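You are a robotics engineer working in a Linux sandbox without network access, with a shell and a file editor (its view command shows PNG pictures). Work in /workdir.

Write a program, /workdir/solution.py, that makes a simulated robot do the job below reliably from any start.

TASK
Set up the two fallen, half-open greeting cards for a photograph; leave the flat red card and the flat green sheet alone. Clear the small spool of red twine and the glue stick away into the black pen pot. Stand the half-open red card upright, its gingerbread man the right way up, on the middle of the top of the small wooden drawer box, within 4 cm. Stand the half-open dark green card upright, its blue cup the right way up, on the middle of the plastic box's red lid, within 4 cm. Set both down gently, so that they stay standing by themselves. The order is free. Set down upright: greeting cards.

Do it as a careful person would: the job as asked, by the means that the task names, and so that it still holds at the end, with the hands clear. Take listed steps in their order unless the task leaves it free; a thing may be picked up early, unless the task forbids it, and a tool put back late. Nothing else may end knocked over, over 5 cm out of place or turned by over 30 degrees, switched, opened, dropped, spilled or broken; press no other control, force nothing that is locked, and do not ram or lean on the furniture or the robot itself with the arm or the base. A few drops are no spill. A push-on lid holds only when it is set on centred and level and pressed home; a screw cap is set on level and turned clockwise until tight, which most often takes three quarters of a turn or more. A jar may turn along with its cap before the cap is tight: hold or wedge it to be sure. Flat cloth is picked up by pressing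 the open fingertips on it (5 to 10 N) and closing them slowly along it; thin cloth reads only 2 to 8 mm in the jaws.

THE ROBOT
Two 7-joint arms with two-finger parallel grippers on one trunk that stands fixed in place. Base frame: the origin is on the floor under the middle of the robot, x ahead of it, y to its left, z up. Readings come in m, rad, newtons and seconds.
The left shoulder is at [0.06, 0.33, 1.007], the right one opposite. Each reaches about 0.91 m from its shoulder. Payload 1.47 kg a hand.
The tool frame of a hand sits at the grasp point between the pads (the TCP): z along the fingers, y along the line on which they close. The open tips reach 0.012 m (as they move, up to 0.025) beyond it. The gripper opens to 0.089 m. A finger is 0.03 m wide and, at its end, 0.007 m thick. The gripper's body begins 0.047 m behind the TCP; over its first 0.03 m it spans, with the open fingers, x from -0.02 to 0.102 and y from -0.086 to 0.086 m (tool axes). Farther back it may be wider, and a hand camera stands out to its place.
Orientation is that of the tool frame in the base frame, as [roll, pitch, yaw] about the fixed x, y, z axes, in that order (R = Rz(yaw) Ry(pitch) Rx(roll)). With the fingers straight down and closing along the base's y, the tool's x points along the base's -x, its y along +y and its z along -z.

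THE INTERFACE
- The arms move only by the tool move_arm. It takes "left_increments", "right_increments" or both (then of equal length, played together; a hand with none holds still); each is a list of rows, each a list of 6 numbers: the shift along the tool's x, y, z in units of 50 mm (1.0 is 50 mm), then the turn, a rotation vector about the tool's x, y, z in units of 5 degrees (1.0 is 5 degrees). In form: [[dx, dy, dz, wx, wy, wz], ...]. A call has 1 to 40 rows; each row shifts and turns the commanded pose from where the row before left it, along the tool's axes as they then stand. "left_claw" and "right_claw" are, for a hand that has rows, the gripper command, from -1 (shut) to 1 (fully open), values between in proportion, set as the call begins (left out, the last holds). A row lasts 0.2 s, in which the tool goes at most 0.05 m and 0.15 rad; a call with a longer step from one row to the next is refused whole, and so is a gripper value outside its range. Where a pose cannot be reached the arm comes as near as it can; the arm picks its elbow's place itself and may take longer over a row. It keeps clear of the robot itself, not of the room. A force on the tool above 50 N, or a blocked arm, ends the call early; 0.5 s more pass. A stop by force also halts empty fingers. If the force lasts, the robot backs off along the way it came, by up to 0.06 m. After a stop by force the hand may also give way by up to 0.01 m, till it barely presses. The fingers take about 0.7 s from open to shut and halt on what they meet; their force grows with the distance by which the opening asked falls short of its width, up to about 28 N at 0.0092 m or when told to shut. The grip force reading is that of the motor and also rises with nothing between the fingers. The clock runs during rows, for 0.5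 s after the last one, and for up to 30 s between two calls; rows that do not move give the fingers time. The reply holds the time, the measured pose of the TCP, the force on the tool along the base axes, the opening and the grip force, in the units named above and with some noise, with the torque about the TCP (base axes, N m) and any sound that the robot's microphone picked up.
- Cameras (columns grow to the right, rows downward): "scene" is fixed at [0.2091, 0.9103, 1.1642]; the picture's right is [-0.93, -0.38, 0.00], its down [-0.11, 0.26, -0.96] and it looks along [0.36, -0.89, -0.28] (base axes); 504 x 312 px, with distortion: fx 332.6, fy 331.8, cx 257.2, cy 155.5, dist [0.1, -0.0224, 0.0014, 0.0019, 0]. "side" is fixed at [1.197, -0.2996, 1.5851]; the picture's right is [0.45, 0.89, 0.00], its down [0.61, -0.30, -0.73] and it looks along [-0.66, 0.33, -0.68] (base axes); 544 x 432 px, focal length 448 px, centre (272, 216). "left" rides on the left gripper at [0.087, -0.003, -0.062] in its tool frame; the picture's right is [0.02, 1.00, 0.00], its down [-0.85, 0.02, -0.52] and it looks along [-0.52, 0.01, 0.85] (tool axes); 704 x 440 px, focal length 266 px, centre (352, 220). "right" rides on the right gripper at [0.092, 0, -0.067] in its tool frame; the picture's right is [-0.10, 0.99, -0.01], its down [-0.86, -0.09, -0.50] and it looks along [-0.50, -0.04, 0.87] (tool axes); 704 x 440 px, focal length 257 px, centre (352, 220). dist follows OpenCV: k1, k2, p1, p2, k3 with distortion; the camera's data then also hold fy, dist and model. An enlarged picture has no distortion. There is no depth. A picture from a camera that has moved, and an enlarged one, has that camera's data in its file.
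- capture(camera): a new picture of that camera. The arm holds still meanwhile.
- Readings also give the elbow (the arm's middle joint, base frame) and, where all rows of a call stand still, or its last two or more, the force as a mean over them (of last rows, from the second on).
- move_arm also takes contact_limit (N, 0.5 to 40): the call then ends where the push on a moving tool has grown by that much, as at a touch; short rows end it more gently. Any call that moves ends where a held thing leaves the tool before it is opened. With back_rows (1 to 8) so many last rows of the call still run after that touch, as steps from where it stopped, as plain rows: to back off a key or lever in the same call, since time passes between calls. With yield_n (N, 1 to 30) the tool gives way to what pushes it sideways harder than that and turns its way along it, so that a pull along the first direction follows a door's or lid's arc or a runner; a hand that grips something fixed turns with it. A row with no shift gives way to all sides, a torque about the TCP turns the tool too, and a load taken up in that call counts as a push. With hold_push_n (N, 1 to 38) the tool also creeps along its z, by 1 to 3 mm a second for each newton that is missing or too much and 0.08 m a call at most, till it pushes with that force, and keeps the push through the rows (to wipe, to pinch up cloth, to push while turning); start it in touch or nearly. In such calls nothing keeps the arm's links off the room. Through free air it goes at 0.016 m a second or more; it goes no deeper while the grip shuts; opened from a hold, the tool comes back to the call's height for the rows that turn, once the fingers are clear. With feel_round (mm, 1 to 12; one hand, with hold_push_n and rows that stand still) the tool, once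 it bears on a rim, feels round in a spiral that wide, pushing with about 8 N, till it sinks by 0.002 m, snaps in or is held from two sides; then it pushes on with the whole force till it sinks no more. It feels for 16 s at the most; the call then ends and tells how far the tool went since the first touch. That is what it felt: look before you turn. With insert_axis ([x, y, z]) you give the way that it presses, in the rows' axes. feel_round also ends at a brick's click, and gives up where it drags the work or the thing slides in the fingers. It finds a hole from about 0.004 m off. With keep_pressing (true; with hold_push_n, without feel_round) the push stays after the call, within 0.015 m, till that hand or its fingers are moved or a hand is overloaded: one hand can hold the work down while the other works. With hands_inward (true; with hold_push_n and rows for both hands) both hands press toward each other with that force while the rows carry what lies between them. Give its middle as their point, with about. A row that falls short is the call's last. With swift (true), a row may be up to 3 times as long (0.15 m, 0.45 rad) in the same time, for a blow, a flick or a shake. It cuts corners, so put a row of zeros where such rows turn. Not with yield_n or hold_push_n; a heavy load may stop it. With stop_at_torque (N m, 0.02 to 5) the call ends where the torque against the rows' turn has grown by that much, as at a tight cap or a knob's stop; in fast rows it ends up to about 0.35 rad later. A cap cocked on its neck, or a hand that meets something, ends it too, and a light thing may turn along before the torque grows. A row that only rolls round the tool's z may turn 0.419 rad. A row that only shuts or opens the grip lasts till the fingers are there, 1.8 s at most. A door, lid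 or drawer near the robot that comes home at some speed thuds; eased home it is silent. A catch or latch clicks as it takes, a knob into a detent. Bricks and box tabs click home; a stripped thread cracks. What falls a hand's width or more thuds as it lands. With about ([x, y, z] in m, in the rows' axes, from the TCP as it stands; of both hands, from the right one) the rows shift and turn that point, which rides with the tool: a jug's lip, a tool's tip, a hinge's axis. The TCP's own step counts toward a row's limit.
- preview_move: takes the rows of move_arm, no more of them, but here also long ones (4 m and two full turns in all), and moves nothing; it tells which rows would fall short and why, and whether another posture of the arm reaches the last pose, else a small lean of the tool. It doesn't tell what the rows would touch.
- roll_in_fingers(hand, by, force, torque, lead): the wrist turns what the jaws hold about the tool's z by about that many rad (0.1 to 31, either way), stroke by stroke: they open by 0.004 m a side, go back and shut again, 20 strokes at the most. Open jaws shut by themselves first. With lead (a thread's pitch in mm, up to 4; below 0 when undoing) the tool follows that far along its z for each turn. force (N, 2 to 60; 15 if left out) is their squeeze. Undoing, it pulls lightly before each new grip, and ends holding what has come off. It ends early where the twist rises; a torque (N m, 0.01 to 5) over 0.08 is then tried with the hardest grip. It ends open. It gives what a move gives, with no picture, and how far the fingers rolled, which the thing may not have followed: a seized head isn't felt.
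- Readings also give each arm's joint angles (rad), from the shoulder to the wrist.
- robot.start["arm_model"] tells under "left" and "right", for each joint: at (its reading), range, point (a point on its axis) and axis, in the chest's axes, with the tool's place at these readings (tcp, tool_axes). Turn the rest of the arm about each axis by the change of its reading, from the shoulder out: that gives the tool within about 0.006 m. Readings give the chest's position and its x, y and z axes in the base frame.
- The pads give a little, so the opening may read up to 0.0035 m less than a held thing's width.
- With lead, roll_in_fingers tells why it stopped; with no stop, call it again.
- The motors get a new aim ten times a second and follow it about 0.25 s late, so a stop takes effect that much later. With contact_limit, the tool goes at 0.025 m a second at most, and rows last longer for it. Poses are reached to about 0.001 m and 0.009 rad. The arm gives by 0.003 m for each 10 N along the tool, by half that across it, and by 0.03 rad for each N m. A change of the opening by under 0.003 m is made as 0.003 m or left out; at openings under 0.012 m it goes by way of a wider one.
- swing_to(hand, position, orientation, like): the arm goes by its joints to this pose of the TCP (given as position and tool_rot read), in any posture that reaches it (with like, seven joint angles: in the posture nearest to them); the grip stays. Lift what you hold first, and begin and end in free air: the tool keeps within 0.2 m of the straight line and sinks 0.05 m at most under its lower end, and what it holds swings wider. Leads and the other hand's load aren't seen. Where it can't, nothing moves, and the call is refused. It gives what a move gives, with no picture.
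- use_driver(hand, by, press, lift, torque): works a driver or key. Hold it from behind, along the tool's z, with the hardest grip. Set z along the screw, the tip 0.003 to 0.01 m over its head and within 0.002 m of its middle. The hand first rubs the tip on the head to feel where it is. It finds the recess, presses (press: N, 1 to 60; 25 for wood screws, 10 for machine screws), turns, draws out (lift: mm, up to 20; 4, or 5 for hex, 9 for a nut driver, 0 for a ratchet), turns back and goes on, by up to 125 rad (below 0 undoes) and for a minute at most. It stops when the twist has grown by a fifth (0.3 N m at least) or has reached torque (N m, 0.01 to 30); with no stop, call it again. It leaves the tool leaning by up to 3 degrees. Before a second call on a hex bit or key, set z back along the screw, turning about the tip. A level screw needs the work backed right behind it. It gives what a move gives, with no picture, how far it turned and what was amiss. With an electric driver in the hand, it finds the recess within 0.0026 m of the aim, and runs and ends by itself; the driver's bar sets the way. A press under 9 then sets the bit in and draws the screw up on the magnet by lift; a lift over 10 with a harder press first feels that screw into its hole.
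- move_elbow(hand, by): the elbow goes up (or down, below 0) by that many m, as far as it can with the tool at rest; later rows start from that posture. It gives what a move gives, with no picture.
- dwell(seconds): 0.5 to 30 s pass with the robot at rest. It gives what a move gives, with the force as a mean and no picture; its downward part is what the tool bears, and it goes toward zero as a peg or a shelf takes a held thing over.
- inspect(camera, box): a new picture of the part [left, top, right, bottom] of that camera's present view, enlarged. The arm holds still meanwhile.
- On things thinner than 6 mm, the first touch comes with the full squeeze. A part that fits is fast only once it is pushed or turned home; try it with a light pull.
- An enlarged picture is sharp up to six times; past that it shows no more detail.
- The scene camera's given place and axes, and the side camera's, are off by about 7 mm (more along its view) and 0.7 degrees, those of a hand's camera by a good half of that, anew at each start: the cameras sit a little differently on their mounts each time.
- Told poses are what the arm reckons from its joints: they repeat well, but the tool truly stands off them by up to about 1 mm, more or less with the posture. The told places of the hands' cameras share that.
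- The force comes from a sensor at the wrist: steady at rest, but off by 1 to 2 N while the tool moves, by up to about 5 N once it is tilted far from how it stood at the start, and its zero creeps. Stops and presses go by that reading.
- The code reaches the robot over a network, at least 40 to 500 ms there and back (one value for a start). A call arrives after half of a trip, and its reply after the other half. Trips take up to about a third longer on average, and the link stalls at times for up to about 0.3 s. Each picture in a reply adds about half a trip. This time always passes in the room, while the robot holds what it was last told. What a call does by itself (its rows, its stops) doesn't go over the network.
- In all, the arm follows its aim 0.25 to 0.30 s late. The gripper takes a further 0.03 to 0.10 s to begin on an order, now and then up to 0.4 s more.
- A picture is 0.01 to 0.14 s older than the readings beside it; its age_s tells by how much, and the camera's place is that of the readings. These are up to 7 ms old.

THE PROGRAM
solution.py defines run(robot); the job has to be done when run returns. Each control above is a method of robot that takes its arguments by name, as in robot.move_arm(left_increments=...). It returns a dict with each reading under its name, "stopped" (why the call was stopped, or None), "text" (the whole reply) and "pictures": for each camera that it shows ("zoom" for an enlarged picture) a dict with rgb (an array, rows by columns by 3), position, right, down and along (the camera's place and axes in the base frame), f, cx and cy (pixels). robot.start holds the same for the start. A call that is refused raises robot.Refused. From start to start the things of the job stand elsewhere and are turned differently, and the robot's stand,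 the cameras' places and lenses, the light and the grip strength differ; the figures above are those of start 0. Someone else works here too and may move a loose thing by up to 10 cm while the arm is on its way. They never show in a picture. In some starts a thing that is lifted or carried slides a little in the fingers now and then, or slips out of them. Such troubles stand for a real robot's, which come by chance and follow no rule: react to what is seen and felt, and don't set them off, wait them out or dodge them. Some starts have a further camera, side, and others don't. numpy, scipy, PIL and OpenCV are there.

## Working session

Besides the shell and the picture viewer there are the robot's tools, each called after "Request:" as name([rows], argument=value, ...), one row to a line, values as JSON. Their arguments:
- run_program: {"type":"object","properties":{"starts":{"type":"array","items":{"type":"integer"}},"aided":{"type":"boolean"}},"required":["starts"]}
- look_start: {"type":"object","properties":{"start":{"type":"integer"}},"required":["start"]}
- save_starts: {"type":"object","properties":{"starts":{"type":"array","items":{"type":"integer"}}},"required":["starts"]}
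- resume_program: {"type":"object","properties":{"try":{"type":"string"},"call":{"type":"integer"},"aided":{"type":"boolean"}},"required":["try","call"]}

Start 0 reads:
time_s: 0.0
left_position: [0.3454, 0.1847, 1.197]
left_tool_rot: [3.141, 0.0, 3.141]
left_ft_force: [0.0, 0.0, 0.0]
left_moment: [0.0, 0.0, 0.0]
left_width: 0.0888
left_grip_force: 0.0
left_joint angles: [1.133, -0.492, -0.422, 1.778, -0.201, 1.813, -2.435]
left_elbow: [0.0389, 0.4262, 1.288]
right_position: [0.3178, -0.0433, 1.153]
right_tool_rot: [-3.141, 0.0, -3.142]
right_ft_force: [0.0, 0.0, 0.0]
right_moment: [0.0, 0.0, 0.0]
right_width: 0.0888
right_grip_force: 0.0
right_joint angles: [0.714, -0.274, 0.099, 1.785, 0.026, 1.628, -2.328]
right_elbow: [0.0349, -0.3449, 1.303]
chest position: [0.0002, -0.0001, 1.007]
chest axes: [[1.0, 0.0, 0.0], [0.0, 1.0, 0.0], [0.0, 0.0, 1.0]]
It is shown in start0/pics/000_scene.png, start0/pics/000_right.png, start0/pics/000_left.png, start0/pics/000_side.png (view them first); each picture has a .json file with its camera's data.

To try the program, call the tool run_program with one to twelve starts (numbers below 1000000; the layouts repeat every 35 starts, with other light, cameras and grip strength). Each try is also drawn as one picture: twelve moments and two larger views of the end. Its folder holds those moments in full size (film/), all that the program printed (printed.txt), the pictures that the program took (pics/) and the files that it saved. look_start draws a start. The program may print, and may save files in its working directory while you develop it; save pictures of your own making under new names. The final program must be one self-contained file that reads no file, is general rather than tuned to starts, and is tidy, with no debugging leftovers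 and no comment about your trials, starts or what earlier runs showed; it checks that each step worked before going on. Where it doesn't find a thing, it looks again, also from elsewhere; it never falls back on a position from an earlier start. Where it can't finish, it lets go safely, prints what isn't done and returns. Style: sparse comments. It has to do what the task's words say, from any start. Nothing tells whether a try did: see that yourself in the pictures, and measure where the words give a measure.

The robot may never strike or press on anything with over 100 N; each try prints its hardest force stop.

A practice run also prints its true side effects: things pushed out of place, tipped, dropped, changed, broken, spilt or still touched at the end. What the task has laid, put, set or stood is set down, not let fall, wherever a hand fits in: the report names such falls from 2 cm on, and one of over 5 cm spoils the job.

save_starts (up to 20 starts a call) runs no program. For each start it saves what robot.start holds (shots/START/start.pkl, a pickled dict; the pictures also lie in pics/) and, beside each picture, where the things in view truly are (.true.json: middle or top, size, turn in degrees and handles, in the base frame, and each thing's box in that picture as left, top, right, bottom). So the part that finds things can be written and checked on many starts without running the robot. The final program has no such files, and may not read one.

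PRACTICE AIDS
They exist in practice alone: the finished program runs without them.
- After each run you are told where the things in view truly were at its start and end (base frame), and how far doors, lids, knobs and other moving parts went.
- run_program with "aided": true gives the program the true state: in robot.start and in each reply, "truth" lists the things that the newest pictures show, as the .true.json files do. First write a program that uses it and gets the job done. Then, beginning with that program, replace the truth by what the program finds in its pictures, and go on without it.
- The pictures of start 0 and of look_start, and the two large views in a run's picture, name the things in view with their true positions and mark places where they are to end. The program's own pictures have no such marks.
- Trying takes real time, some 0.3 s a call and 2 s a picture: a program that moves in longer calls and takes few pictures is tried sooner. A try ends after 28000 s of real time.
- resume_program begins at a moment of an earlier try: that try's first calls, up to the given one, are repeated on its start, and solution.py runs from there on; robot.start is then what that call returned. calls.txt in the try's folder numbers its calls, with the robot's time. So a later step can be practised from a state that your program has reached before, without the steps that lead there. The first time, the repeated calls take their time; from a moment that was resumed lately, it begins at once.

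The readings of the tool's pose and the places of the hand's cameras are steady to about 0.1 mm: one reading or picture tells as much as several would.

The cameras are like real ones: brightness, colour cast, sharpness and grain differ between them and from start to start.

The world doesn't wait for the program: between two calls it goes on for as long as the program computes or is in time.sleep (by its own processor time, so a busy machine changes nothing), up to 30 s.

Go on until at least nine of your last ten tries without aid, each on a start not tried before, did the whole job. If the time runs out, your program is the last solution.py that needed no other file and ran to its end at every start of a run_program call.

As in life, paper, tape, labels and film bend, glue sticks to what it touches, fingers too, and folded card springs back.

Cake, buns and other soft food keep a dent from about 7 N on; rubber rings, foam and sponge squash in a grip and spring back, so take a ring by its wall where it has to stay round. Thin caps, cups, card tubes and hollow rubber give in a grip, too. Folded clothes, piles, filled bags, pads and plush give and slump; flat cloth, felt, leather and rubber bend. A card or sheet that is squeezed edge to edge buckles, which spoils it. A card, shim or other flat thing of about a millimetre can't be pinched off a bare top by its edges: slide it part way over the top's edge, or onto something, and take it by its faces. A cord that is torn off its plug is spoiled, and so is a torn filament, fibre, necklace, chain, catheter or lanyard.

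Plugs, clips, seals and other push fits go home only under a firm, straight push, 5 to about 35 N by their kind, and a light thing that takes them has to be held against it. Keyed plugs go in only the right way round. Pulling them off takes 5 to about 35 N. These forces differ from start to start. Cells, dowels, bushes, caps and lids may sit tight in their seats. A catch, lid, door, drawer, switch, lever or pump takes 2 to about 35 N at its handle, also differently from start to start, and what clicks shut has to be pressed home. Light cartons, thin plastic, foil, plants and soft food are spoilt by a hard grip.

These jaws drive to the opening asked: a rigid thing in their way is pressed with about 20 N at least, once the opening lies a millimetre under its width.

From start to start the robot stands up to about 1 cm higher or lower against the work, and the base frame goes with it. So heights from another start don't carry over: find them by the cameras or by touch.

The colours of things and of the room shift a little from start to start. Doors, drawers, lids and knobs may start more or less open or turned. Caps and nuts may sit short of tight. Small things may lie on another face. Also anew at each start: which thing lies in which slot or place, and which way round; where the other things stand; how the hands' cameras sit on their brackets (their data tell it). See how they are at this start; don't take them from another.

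```bash
cd /workdir; ls -laR . | head -50; cat start0/pics/*.json; nproc; free -g; python3 -c "import cv2, scipy, numpy; print(cv2.__version__, scipy.__version__, numpy.__version__)"
```

```text
.:
total 16
drwxr-xr-x  4 agent agent 4096 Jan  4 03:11 .
drwxr-xr-x 22 root  root  4096 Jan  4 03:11 ..
drwxr-xr-x  2 agent agent 4096 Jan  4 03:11 pics
drwxr-xr-x  3 agent agent 4096 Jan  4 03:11 start0

./pics:
total 8
drwxr-xr-x 2 agent agent 4096 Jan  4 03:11 .
drwxr-xr-x 4 agent agent 4096 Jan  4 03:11 ..

./start0:
total 12
drwxr-xr-x 3 agent agent 4096 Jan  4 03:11 .
drwxr-xr-x 4 agent agent 4096 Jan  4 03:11 ..
drwxr-xr-x 2 agent agent 4096 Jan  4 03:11 pics

./start0/pics:
total 1484
drwxr-xr-x 2 agent agent   4096 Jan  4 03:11 .
drwxr-xr-x 3 agent agent   4096 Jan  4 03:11 ..
-rw-r--r-- 1 agent agent    197 Jan  1  1970 000_left.json
-rw-r--r-- 1 agent agent 415775 Jan  1  1970 000_left.png
-rw-r--r-- 1 agent agent    199 Jan  1  1970 000_right.json
-rw-r--r-- 1 agent agent 472365 Jan  1  1970 000_right.png
-rw-r--r-- 1 agent agent    274 Jan  1  1970 000_scene.json
-rw-r--r-- 1 agent agent 247847 Jan  1  1970 000_scene.png
-rw-r--r-- 1 agent agent    197 Jan  1  1970 000_side.json
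-rw-r--r-- 1 agent agent 349498 Jan  1  1970 000_side.png
{"position": [0.2588, 0.181, 1.2576], "right": [-0.0215, 0.9997, -0.0039], "down": [0.8505, 0.0203, 0.5254], "along": [0.5254, 0.008, -0.8508], "f": 266.2, "cx": 352.0, "cy": 220.0, "age_s": 0.039}{"position": [0.2277, -0.044, 1.2194], "right": [0.1025, 0.9947, 0.0119], "down": [0.8593, -0.0946, 0.5027], "along": [0.5011, -0.0412, -0.8644], "f": 256.6, "cx": 352.0, "cy": 220.0, "age_s": 0.024}{"position": [0.2091, 0.9103, 1.1642], "right": [-0.9261, -0.3773, 0.0], "down": [-0.1053, 0.2585, -0.9602], "along": [0.3623, -0.8893, -0.2792], "f": 332.6, "cx": 257.2, "cy": 155.5, "fy": 331.8, "dist": [0.1, -0.0224, 0.0014, 0.0019, 0], "model": "radial", "age_s": 0.015}{"position": [1.197, -0.2996, 1.5851], "right": [0.4477, 0.8942, 0.0], "down": [0.6085, -0.3047, -0.7327], "along": [-0.6552, 0.3281, -0.6805], "f": 448.2, "cx": 272.0, "cy": 216.0, "age_s": 0.024}2
               total        used        free      shared  buff/cache   available
Mem:               3           0           3           0           0           3
Swap:              0           0           0
4.12.0 1.16.1 2.3.5
```

View /workdir/start0/pics/000_scene.png

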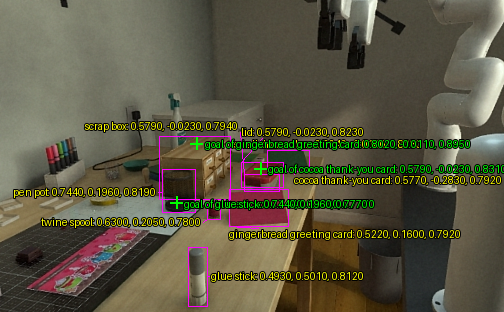

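View /workdir/start0/pics/000_right.png

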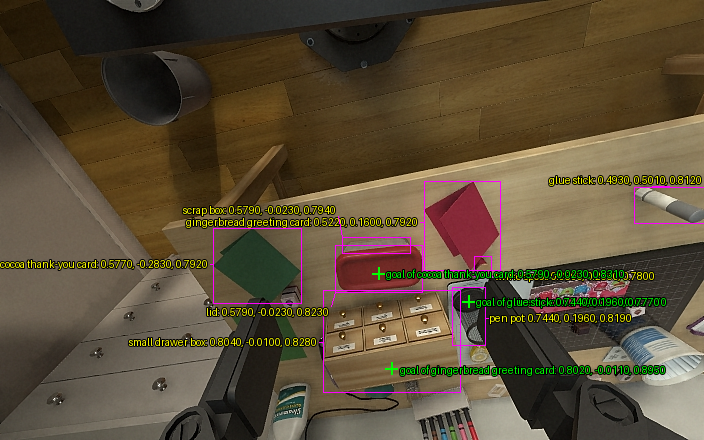

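View /workdir/start0/pics/000_left.png

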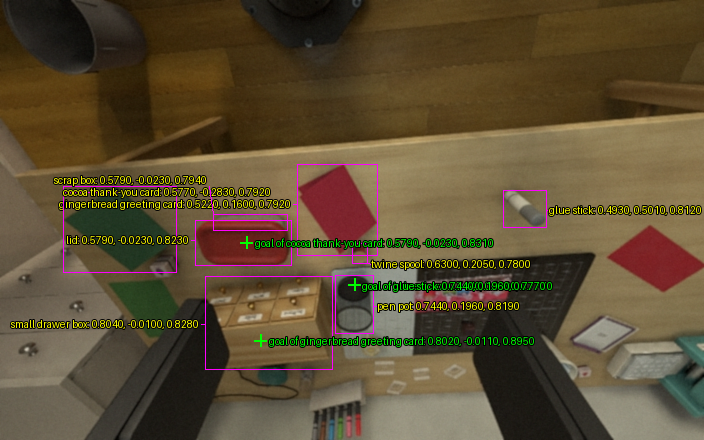

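View /workdir/start0/pics/000_side.png

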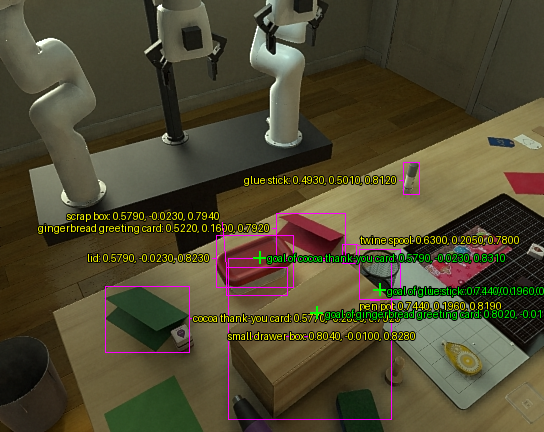

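Request:
save_starts(starts=[0,1,2,3,4,5,6,7,8,9,10,11,12,13,14,15,16,17,18,19])

```text
shots/0: start.pkl, pics/000_scene.true.json, pics/000_right.true.json, pics/000_left.true.json, pics/000_side.true.json
shots/1: start.pkl, pics/000_scene.true.json, pics/000_right.true.json, pics/000_left.true.json, pics/000_side.true.json
shots/2: start.pkl, pics/000_scene.true.json, pics/000_right.true.json, pics/000_left.true.json, pics/000_side.true.json
shots/3: start.pkl, pics/000_scene.true.json, pics/000_right.true.json, pics/000_left.true.json, pics/000_side.true.json
shots/4: start.pkl, pics/000_scene.true.json, pics/000_right.true.json, pics/000_left.true.json, pics/000_side.true.json
shots/5: start.pkl, pics/000_scene.true.json, pics/000_right.true.json, pics/000_left.true.json, pics/000_side.true.json
shots/6: start.pkl, pics/000_scene.true.json, pics/000_right.true.json, pics/000_left.true.json, pics/000_side.true.json
shots/7: start.pkl, pics/000_scene.true.json, pics/000_right.true.json, pics/000_left.true.json, pics/000_side.true.json
shots/8: start.pkl, pics/000_scene.true.json, pics/000_right.true.json, pics/000_left.true.json, pics/000_side.true.json
shots/9: start.pkl, pics/000_scene.true.json, pics/000_right.true.json, pics/000_left.true.json, pics/000_side.true.json
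shots/10: start.pkl, pics/000_scene.true.json, pics/000_right.true.json, pics/000_left.true.json, pics/000_side.true.json
shots/11: start.pkl, pics/000_scene.true.json, pics/000_right.true.json, pics/000_left.true.json, pics/000_side.true.json
shots/12: start.pkl, pics/000_scene.true.json, pics/000_right.true.json, pics/000_left.true.json, pics/000_side.true.json
shots/13: start.pkl, pics/000_scene.true.json, pics/000_right.true.json, pics/000_left.true.json, pics/000_side.true.json
shots/14: start.pkl, pics/000_scene.true.json, pics/000_right.true.json, pics/000_left.true.json, pics/000_side.true.json
shots/15: start.pkl, pics/000_scene.true.json, pics/000_right.true.json, pics/000_left.true.json, pics/000_side.true.json
shots/16: start.pkl, pics/000_scene.true.json, pics/000_right.true.json, pics/000_left.true.json, pics/000_side.true.json
shots/17: start.pkl, pics/000_scene.true.json, pics/000_right.true.json, pics/000_left.true.json, pics/000_side.true.json
shots/18: start.pkl, pics/000_scene.true.json, pics/000_right.true.json, pics/000_left.true.json, pics/000_side.true.json
shots/19: start.pkl, pics/000_scene.true.json, pics/000_right.true.json, pics/000_left.true.json, pics/000_side.true.json
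```

```bash
cd /workdir; ls shots/0 shots/0/pics; cat shots/0/pics/000_side.true.json; python3 -c "
import pickle
d=pickle.load(open('shots/0/start.pkl','rb'))
for k,v in d.items():
    if k=='pictures':
        for c,p in v.items(): print(c,{a:(b if a!='rgb' else b.shape) for a,b in p.items()})
    else: print(k,v)
"
```

```text
shots/0:
pics
start.pkl

shots/0/pics:
000_left.json
000_left.png
000_left.true.json
000_right.json
000_right.png
000_right.true.json
000_scene.json
000_scene.png
000_scene.true.json
000_side.json
000_side.png
000_side.true.json
{"time_s": 0.0, "things": [{"name": "twine spool", "centre": [0.63, 0.205, 0.78], "size": [0.032, 0.032, 0.032], "yaw": -84.0, "tilt": 0, "foot_top_z": [0.764, 0.796], "box": [342, 244, 356, 263]}, {"name": "pen pot", "centre": [0.744, 0.196, 0.819], "size": [0.08, 0.08, 0.098], "yaw": 53.0, "tilt": 0, "foot_top_z": [0.77, 0.868], "box": [359, 249, 400, 299]}, {"name": "glue stick", "centre": [0.493, 0.501, 0.812], "size": [0.025, 0.024, 0.097], "yaw": 122.0, "tilt": 0, "foot_top_z": [0.764, 0.861], "box": [403, 162, 419, 194]}, {"name": "gingerbread greeting card", "centre": [0.522, 0.16, 0.792], "size": [0.105, 0.056, 0.148], "yaw": -61.0, "tilt": 90, "foot_top_z": [0.764, 0.82], "box": [276, 213, 345, 260]}, {"name": "small drawer box", "centre": [0.804, -0.01, 0.828], "size": [0.284, 0.135, 0.128], "yaw": -80.0, "tilt": 0, "foot_top_z": [0.764, 0.892], "box": [228, 258, 391, 419]}, {"name": "cocoa thank-you card", "centre": [0.577, -0.283, 0.792], "size": [0.105, 0.056, 0.148], "yaw": -59.0, "tilt": 90, "foot_top_z": [0.764, 0.82], "box": [105, 286, 189, 352]}, {"name": "lid", "centre": [0.579, -0.023, 0.823], "size": [0.17, 0.098, 0.017], "yaw": -89.0, "tilt": 0, "foot_top_z": [0.815, 0.832], "box": [216, 235, 293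, 287]}, {"name": "scrap box", "centre": [0.579, -0.023, 0.794], "size": [0.162, 0.09, 0.061], "yaw": -89.0, "tilt": 0, "foot_top_z": [0.764, 0.825], "box": [226, 267, 287, 295]}]}stopped None
text time_s: 0.0
left_position: [0.3454, 0.1847, 1.197]
left_tool_rot: [3.141, 0.0, 3.141]
left_ft_force: [0.0, 0.0, 0.0]
left_moment: [0.0, 0.0, 0.0]
left_width: 0.0888
left_grip_force: 0.0
left_joint angles: [1.133, -0.492, -0.422, 1.778, -0.201, 1.813, -2.435]
left_elbow: [0.0389, 0.4262, 1.288]
right_position: [0.3178, -0.0433, 1.153]
right_tool_rot: [-3.141, 0.0, -3.142]
right_ft_force: [0.0, 0.0, 0.0]
right_moment: [0.0, 0.0, 0.0]
right_width: 0.0888
right_grip_force: 0.0
right_joint angles: [0.714, -0.274, 0.099, 1.785, 0.026, 1.628, -2.328]
right_elbow: [0.0349, -0.3449, 1.303]
chest position: [0.0002, -0.0001, 1.007]
chest axes: [[1.0, 0.0, 0.0], [0.0, 1.0, 0.0], [0.0, 0.0, 1.0]]
time_s 0.0
left_position [0.3454, 0.1847, 1.197]
left_tool_rot [3.141, 0.0, 3.141]
left_ft_force [0.0, 0.0, 0.0]
left_moment [0.0, 0.0, 0.0]
left_width 0.0888
left_grip_force 0.0
left_joint angles [1.133, -0.492, -0.422, 1.778, -0.201, 1.813, -2.435]
left_elbow [0.0389, 0.4262, 1.288]
right_position [0.3178, -0.0433, 1.153]
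right_tool_rot [-3.141, 0.0, -3.142]
right_ft_force [0.0, 0.0, 0.0]
right_moment [0.0, 0.0, 0.0]
right_width 0.0888
right_grip_force 0.0
right_joint angles [0.714, -0.274, 0.099, 1.785, 0.026, 1.628, -2.328]
right_elbow [0.0349, -0.3449, 1.303]
chest position [0.0002, -0.0001, 1.007]
chest axes [[1.0, 0.0, 0.0], [0.0, 1.0, 0.0], [0.0, 0.0, 1.0]]
scene {'position': array([0.2091, 0.9103, 1.1642]), 'right': array([-0.9261, -0.3773,  0.    ]), 'down': array([-0.1053,  0.2585, -0.9602]), 'along': array([ 0.3623, -0.8893, -0.2792]), 'f': 332.6, 'cx': 257.2, 'cy': 155.5, 'fy': 331.8, 'dist': array([ 0.1   , -0.0224,  0.0014,  0.0019,  0.    ]), 'model': 'radial', 'age_s': 0.015, 'rgb': (312, 504, 3)}
right {'position': array([ 0.2277, -0.044 ,  1.2194]), 'right': array([0.1025, 0.9947, 0.0119]), 'down': array([ 0.8593, -0.0946,  0.5027]), 'along': array([ 0.5011, -0.0412, -0.8644]), 'f': 256.6, 'cx': 352.0, 'cy': 220.0, 'age_s': 0.024, 'rgb': (440, 704, 3)}
left {'position': array([0.2588, 0.181 , 1.2576]), 'right': array([-0.0215,  0.9997, -0.0039]), 'down': array([0.8505, 0.0203, 0.5254]), 'along': array([ 0.5254,  0.008 , -0.8508]), 'f': 266.2, 'cx': 352.0, 'cy': 220.0, 'age_s': 0.039, 'rgb': (440, 704, 3)}
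side {'position': array([ 1.197 , -0.2996,  1.5851]), 'right': array([0.4477, 0.8942, 0.    ]), 'down': array([ 0.6085, -0.3047, -0.7327]), 'along': array([-0.6552,  0.3281, -0.6805]), 'f': 448.2, 'cx': 272.0, 'cy': 216.0, 'age_s': 0.024, 'rgb': (432, 544, 3)}
arm_model {'left': {'at': [1.13237, -0.49183, -0.42185, 1.77849, -0.20071, 1.81357, -2.43561], 'range': [[-3.05433, 3.05433], [-2.02458, 2.05949], [-3.05433, 3.05433], [-0.05236, 3.15905], [-3.05433, 3.05433], [-1.65806, 3.10669], [-3.05433, 3.05433]], 'point': [[0.06, 0.33, 0.0], [0.06, 0.33, 0.0], [0.0012, 0.4553, 0.2583], [0.0386, 0.4262, 0.2809], [0.2877, 0.2338, 0.4368], [0.2877, 0.2338, 0.4368], [0.3454, 0.1845, 0.3397]], 'axis': [[0.0, 0.0, -1.0], [0.9054, 0.4246, 0.0], [0.2005, -0.4276, -0.8815], [0.6727, 0.7142, -0.1934], [-0.7382, 0.6304, -0.2399], [0.6494, 0.7605, 0.0002], [0.0003, -0.0005, 1.0]], 'slides': [False, False, False, False, False, False, False], 'tcp': [0.3454, 0.1846, 0.1899], 'tool_axes': [[-1.0, 0.0007, 0.0003], [0.0007, 1.0, 0.0005], [-0.0003, 0.0005, -1.0]]}, 'right': {'at': [0.71436, -0.27332, 0.10018, 1.78634, 0.02688, 1.62769, -2.32879], 'range': [[-3.05433, 3.05433], [-2.02458, 2.05949], [-3.05433, 3.05433], [-0.05236, 3.15905], [-3.05433, 3.05433], [-1.65806, 3.10669], [-3.05433, 3.05433]], 'point': [[0.06, -0.33, 0.0], [0.06, -0.33, 0.0], [0.0003, -0.3818, 0.2821], [0.0348, -0.3449, 0.2962], [0.2655, -0.0984, 0.3929], [0.2655, -0.0984, 0.3929], [0.3178, -0.0433, 0.2958]], 'axis': [[0.0, 0.0, 1.0], [-0.6551, 0.7555, 0.0], [-0.2039, -0.1768, 0.9629], [-0.7246, 0.6887, -0.027], [0.6867, 0.7247, 0.0564], [-0.7259, 0.6878, -0.0001], [-0.0003, -0.0004, -1.0]], 'slides': [False, False, False, False, False, False, False], 'tcp': [0.3177, -0.0433, 0.1461], 'tool_axes': [[-1.0, 0.0006, 0.0003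], [0.0006, 1.0, -0.0004], [-0.0003, -0.0004, -1.0]]}}
```

```bash
cd /workdir; cat > tab.py <<'E'
import json,glob,pickle,sys
import numpy as np
def truth(s):
    T={}
    for f in glob.glob(f'shots/{s}/pics/*.true.json'):
        for t in json.load(open(f))['things']: T[t['name']]=t
    return T
if __name__=='__main__':
  for s in sorted(int(x.split('/')[1]) for x in glob.glob('shots/*')):
    d=pickle.load(open(f'shots/{s}/start.pkl','rb'))
    print(s,list(d['pictures']),d['left_position'],d['right_position'],d['chest position'],d['pictures']['scene']['position'])
    for n,t in sorted(truth(s).items()): print('   ',n[:14].ljust(14),t['centre'],t['size'],t['yaw'],t['tilt'],t['foot_top_z'],{k:v for k,v in t.items() if k not in('name','centre','size','yaw','tilt','foot_top_z','box')})
E
python3 tab.py
```

```text
0 ['scene', 'right', 'left', 'side'] [0.3454, 0.1847, 1.197] [0.3178, -0.0433, 1.153] [0.0002, -0.0001, 1.007] [0.2091 0.9103 1.1642]
    cocoa thank-yo [0.577, -0.283, 0.792] [0.105, 0.056, 0.148] -59.0 90 [0.764, 0.82] {}
    gingerbread gr [0.522, 0.16, 0.792] [0.105, 0.056, 0.148] -61.0 90 [0.764, 0.82] {}
    glue stick     [0.493, 0.501, 0.812] [0.025, 0.024, 0.097] 122.0 0 [0.764, 0.861] {}
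    lid            [0.579, -0.023, 0.823] [0.17, 0.098, 0.017] -89.0 0 [0.815, 0.832] {}
    pen pot        [0.744, 0.196, 0.819] [0.08, 0.08, 0.098] 53.0 0 [0.77, 0.868] {}
    scrap box      [0.579, -0.023, 0.794] [0.162, 0.09, 0.061] -89.0 0 [0.764, 0.825] {}
    small drawer b [0.804, -0.01, 0.828] [0.284, 0.135, 0.128] -80.0 0 [0.764, 0.892] {}
    twine spool    [0.63, 0.205, 0.78] [0.032, 0.032, 0.032] -84.0 0 [0.764, 0.796] {}
1 ['scene', 'right', 'left', 'side'] [0.3809, 0.0911, 1.1644] [0.3127, -0.2358, 1.1751] [-0.0001, -0.0002, 1.007] [ 0.7149 -1.0113  1.2636]
    cocoa thank-yo [0.505, -0.438, 0.787] [0.105, 0.056, 0.148] -72.0 90 [0.758, 0.815] {}
    gingerbread gr [0.589, -0.027, 0.804] [0.105, 0.056, 0.148] -81.0 104 [0.758, 0.849] {}
    glue stick     [0.529, 0.031, 0.807] [0.025, 0.024, 0.097] -6.0 0 [0.758, 0.855] {}
    lid            [0.544, -0.193, 0.818] [0.17, 0.098, 0.017] -92.0 0 [0.809, 0.826] {}
    pen pot        [0.869, 0.045, 0.814] [0.08, 0.08, 0.098] 7.0 0 [0.765, 0.863] {}
    small drawer b [0.774, -0.228, 0.822] [0.284, 0.135, 0.128] -85.0 0 [0.758, 0.886] {}
    twine spool    [0.662, 0.026, 0.774] [0.032, 0.032, 0.032] -96.0 0 [0.758, 0.79] {}
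2 ['scene', 'right', 'left', 'side'] [0.3579, 0.1588, 1.1846] [0.3789, -0.0988, 1.1953] [-0.0001, 0.0, 1.0069] [0.2516 0.6935 1.15  ]
    cocoa thank-yo [0.504, -0.341, 0.786] [0.105, 0.056, 0.148] -64.0 90 [0.757, 0.814] {}
    gingerbread gr [0.486, 0.105, 0.786] [0.105, 0.056, 0.148] -66.0 90 [0.757, 0.814] {}
    glue stick     [0.441, 0.246, 0.806] [0.025, 0.024, 0.097] -148.0 0 [0.757, 0.854] {}
    lid            [0.52, -0.101, 0.817] [0.17, 0.098, 0.017] -89.0 0 [0.808, 0.825] {}
    pen pot        [0.809, 0.172, 0.813] [0.08, 0.08, 0.098] 81.0 0 [0.764, 0.862] {}
    scrap box      [0.52, -0.101, 0.788] [0.162, 0.09, 0.061] -89.0 0 [0.757, 0.818] {}
    small drawer b [0.751, -0.094, 0.821] [0.284, 0.135, 0.128] -80.0 0 [0.757, 0.885] {}
    twine spool    [0.598, 0.14, 0.773] [0.032, 0.032, 0.032] -89.0 0 [0.757, 0.789] {}
3 ['scene', 'right', 'left', 'side'] [0.3494, 0.1774, 1.1542] [0.3644, -0.1419, 1.1789] [0.0001, -0.0001, 1.0071] [0.2392 0.6241 1.2947]
    cocoa thank-yo [0.596, -0.294, 0.785] [0.105, 0.056, 0.148] -60.0 90 [0.757, 0.813] {}
    gingerbread gr [0.545, 0.149, 0.785] [0.105, 0.056, 0.148] -61.0 90 [0.757, 0.813] {}
    glue stick     [0.494, 0.251, 0.805] [0.025, 0.024, 0.097] -156.0 0 [0.757, 0.854] {}
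    lid            [0.588, -0.051, 0.816] [0.17, 0.098, 0.017] -85.0 0 [0.808, 0.824] {}
    pen pot        [0.777, 0.182, 0.812] [0.08, 0.08, 0.098] -10.0 0 [0.763, 0.861] {}
    small drawer b [0.83, -0.022, 0.821] [0.284, 0.135, 0.128] -83.0 0 [0.757, 0.885] {}
    twine spool    [0.654, 0.193, 0.773] [0.032, 0.032, 0.032] -85.0 0 [0.757, 0.789] {}
4 ['scene', 'right', 'left', 'side'] [0.3539, 0.1677, 1.1633] [0.3718, -0.1238, 1.1442] [0.0001, -0.0, 1.007] [0.918  0.6829 1.2476]
    cocoa thank-yo [0.562, -0.349, 0.789] [0.105, 0.056, 0.148] -64.0 90 [0.76, 0.817] {}
    gingerbread gr [0.555, 0.103, 0.789] [0.105, 0.056, 0.148] -79.0 90 [0.76, 0.817] {}
    glue stick     [0.464, 0.117, 0.809] [0.025, 0.024, 0.097] 162.0 0 [0.76, 0.857] {}
    lid            [0.583, -0.094, 0.82] [0.17, 0.098, 0.017] -71.0 0 [0.811, 0.828] {}
    pen pot        [0.86, 0.2, 0.816] [0.08, 0.08, 0.098] 108.0 0 [0.767, 0.865] {}
    scrap box      [0.583, -0.094, 0.791] [0.162, 0.09, 0.061] -71.0 0 [0.76, 0.821] {}
    small drawer b [0.806, -0.096, 0.824] [0.284, 0.135, 0.128] -84.0 0 [0.76, 0.888] {}
    twine spool    [0.65, 0.134, 0.776] [0.032, 0.032, 0.032] -88.0 0 [0.76, 0.792] {}
5 ['scene', 'right', 'left', 'side'] [0.406, 0.4506, 1.1132] [0.3145, 0.0616, 1.1433] [0.0, 0.0001, 1.0071] [ 0.5616 -0.5653  1.1474]Traceback (most recent call last):
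  File "/workdir/tab.py", line 12, in <module>
    for n,t in sorted(truth(s).items()): print('   ',n[:14].ljust(14),t['centre'],t['size'],t['yaw'],t['tilt'],t['foot_top_z'],{k:v for k,v in t.items() if k not in('name','centre','size','yaw','tilt','foot_top_z','box')})
                                                                                  ~^^^^^^^^
KeyError: 'size'
```

```bash
cd /workdir; mkdir -p v; cat > mont.py <<'E'
import cv2,sys,numpy as np
def mont(files,out,cols,scale=1):
    ims=[cv2.imread(f) if isinstance(f,str) else f for f in files]
    ims=[cv2.resize(i,None,fx=scale,fy=scale,interpolation=cv2.INTER_AREA if scale<1 else cv2.INTER_CUBIC) for i in ims]
    h=max(i.shape[0] for i in ims);w=max(i.shape[1] for i in ims)
    rows=(len(ims)+cols-1)//cols
    M=np.zeros((rows*h,cols*w,3),np.uint8)
    for k,i in enumerate(ims): M[k//cols*h:k//cols*h+i.shape[0],k%cols*w:k%cols*w+i.shape[1]]=i
    cv2.imwrite(out,M)
if __name__=='__main__':
    mont(sys.argv[4:],sys.argv[1],int(sys.argv[2]),float(sys.argv[3]))
E
python3 mont.py v/a.png 2 1.3 shots/0/pics/000_{left,right,side,scene}.png;python3 mont.py v/b.png 3 1 shots/{1,2,3,4,5,6,7,8,9}/pics/000_left.png
```

```text
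(no output)
```

View /workdir/v/a.png

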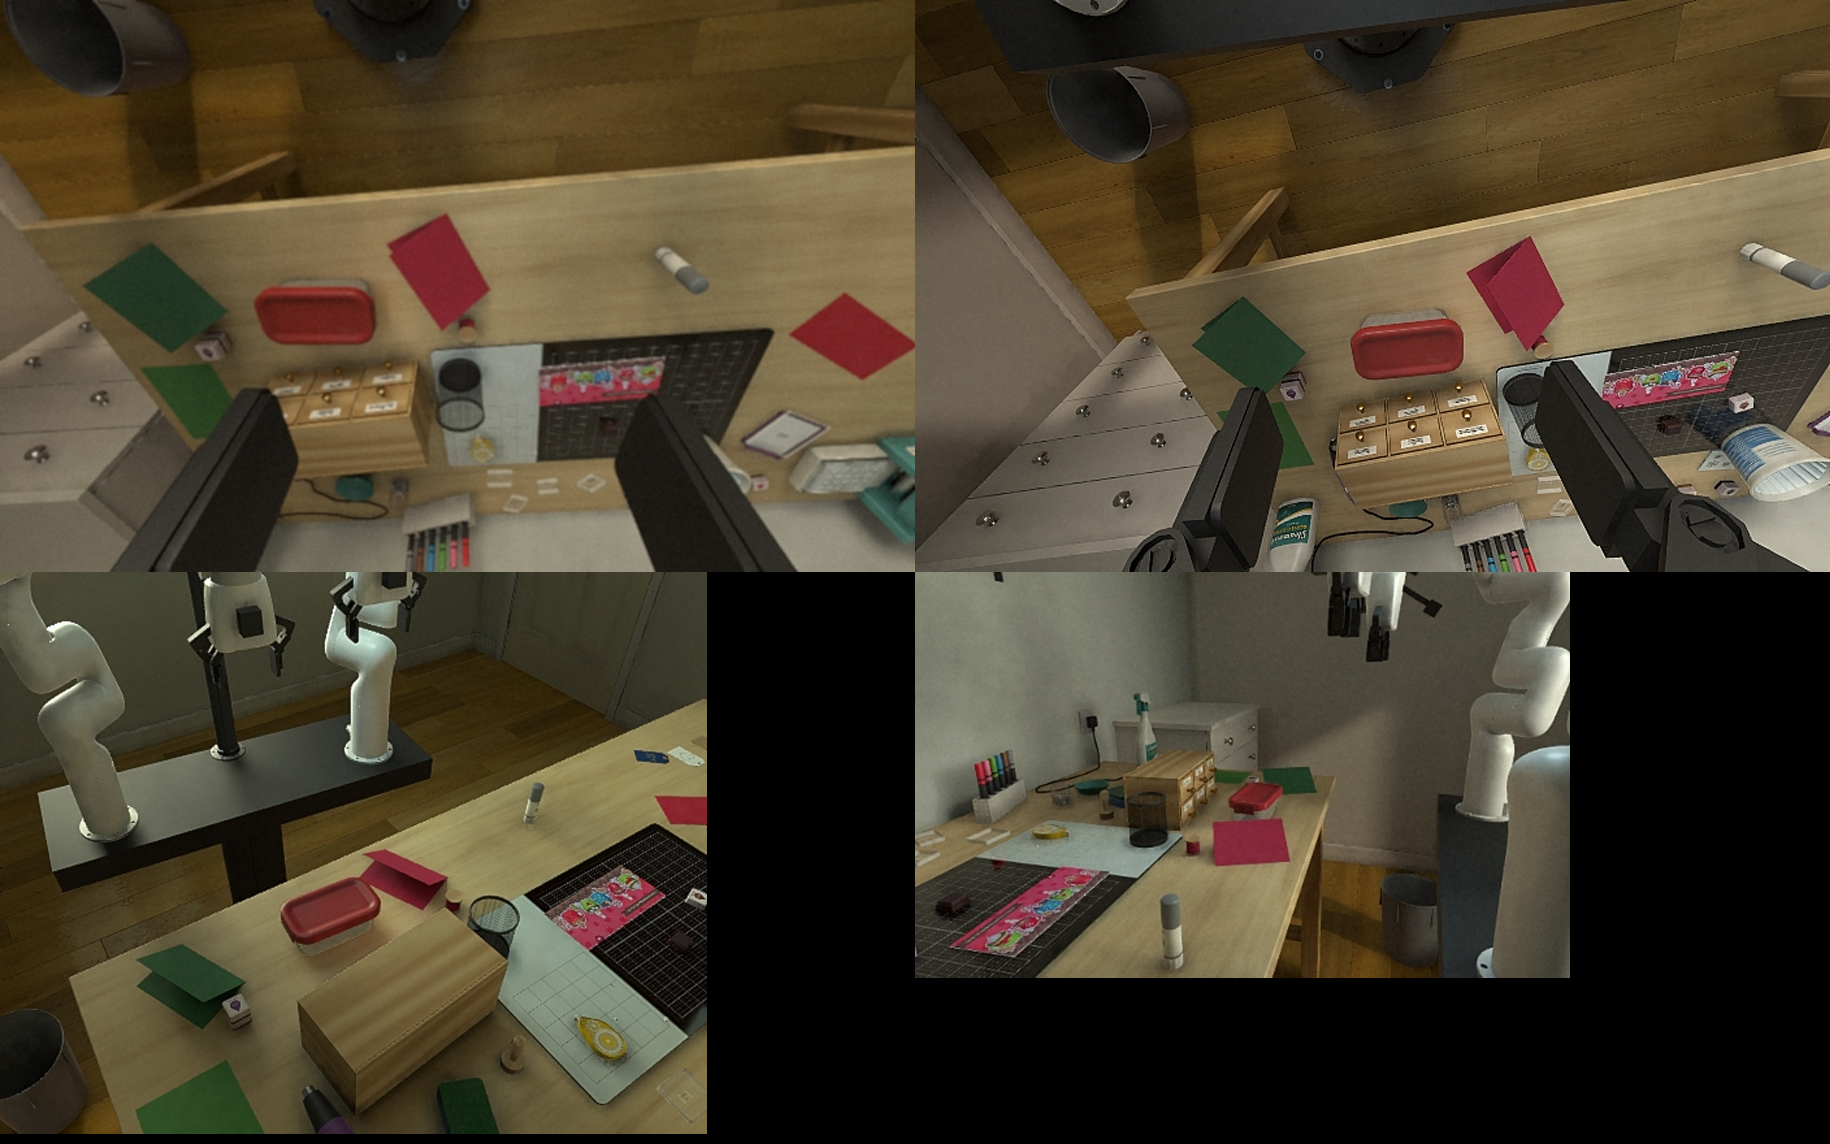

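View /workdir/v/b.png

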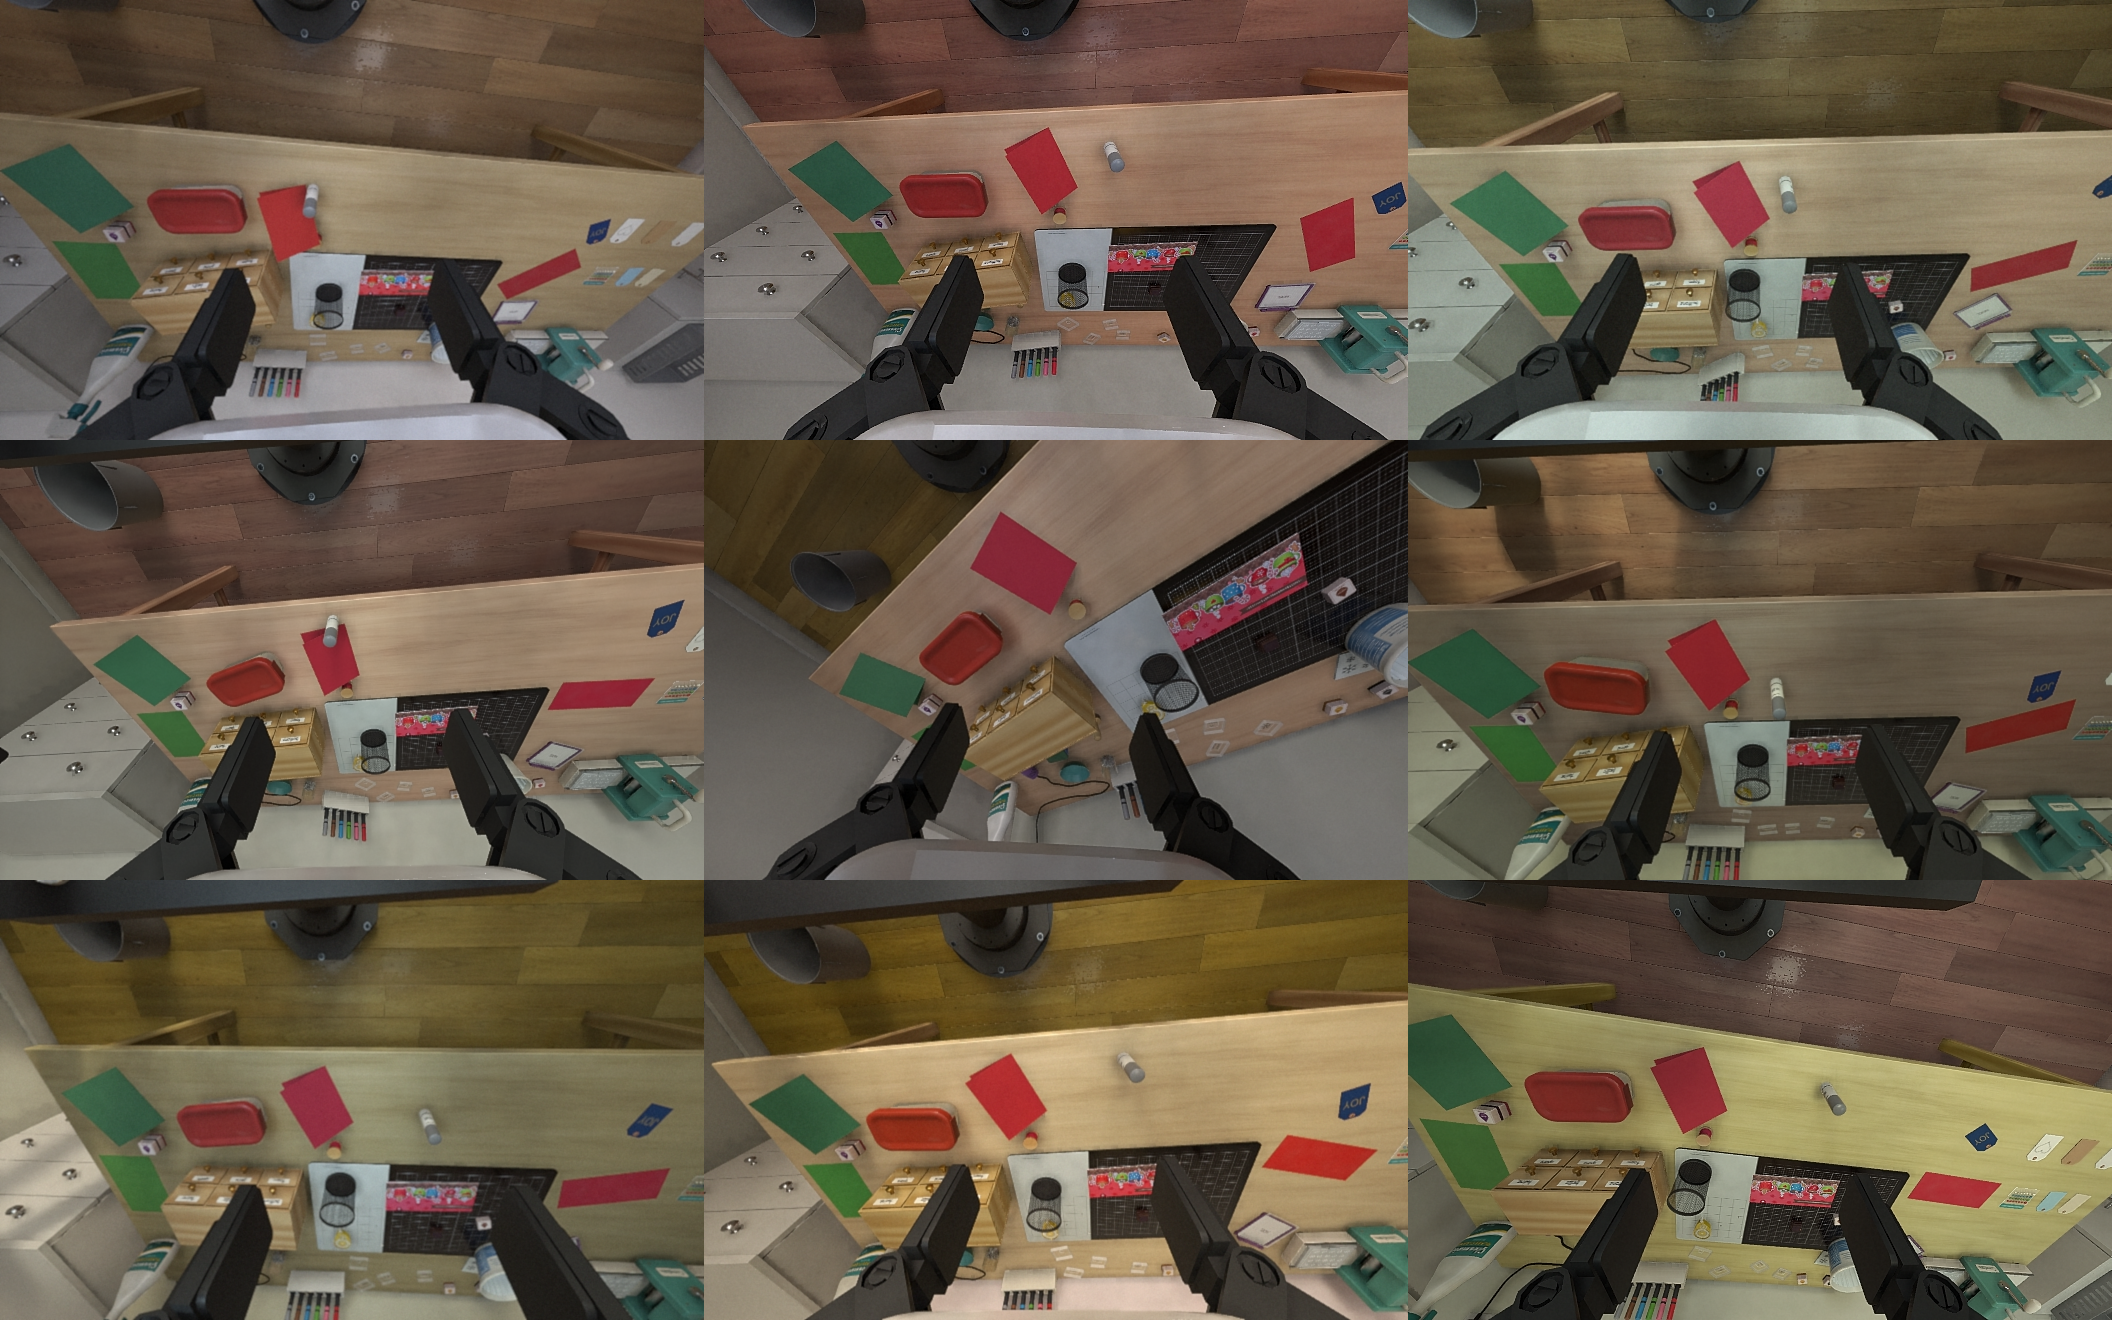

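Request:
save_starts(starts=[20,21,22,23,24,25,26,27,28,29,30,31,32,33,34])

```text
shots/20: start.pkl, pics/000_scene.true.json, pics/000_right.true.json, pics/000_left.true.json, pics/000_side.true.json
shots/21: start.pkl, pics/000_scene.true.json, pics/000_right.true.json, pics/000_left.true.json, pics/000_side.true.json
shots/22: start.pkl, pics/000_scene.true.json, pics/000_right.true.json, pics/000_left.true.json, pics/000_side.true.json
shots/23: start.pkl, pics/000_scene.true.json, pics/000_right.true.json, pics/000_left.true.json, pics/000_side.true.json
shots/24: start.pkl, pics/000_scene.true.json, pics/000_right.true.json, pics/000_left.true.json, pics/000_side.true.json
shots/25: start.pkl, pics/000_scene.true.json, pics/000_right.true.json, pics/000_left.true.json, pics/000_side.true.json
shots/26: start.pkl, pics/000_scene.true.json, pics/000_right.true.json, pics/000_left.true.json, pics/000_side.true.json
shots/27: start.pkl, pics/000_scene.true.json, pics/000_right.true.json, pics/000_left.true.json, pics/000_side.true.json
shots/28: start.pkl, pics/000_scene.true.json, pics/000_right.true.json, pics/000_left.true.json, pics/000_side.true.json
shots/29: start.pkl, pics/000_scene.true.json, pics/000_right.true.json, pics/000_left.true.json, pics/000_side.true.json
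shots/30: start.pkl, pics/000_scene.true.json, pics/000_right.true.json, pics/000_left.true.json, pics/000_side.true.json
shots/31: start.pkl, pics/000_scene.true.json, pics/000_right.true.json, pics/000_left.true.json, pics/000_side.true.json
shots/32: start.pkl, pics/000_scene.true.json, pics/000_right.true.json, pics/000_left.true.json, pics/000_side.true.json
shots/33: start.pkl, pics/000_scene.true.json, pics/000_right.true.json, pics/000_left.true.json, pics/000_side.true.json
shots/34: start.pkl, pics/000_scene.true.json, pics/000_right.true.json, pics/000_left.true.json, pics/000_side.true.json
```

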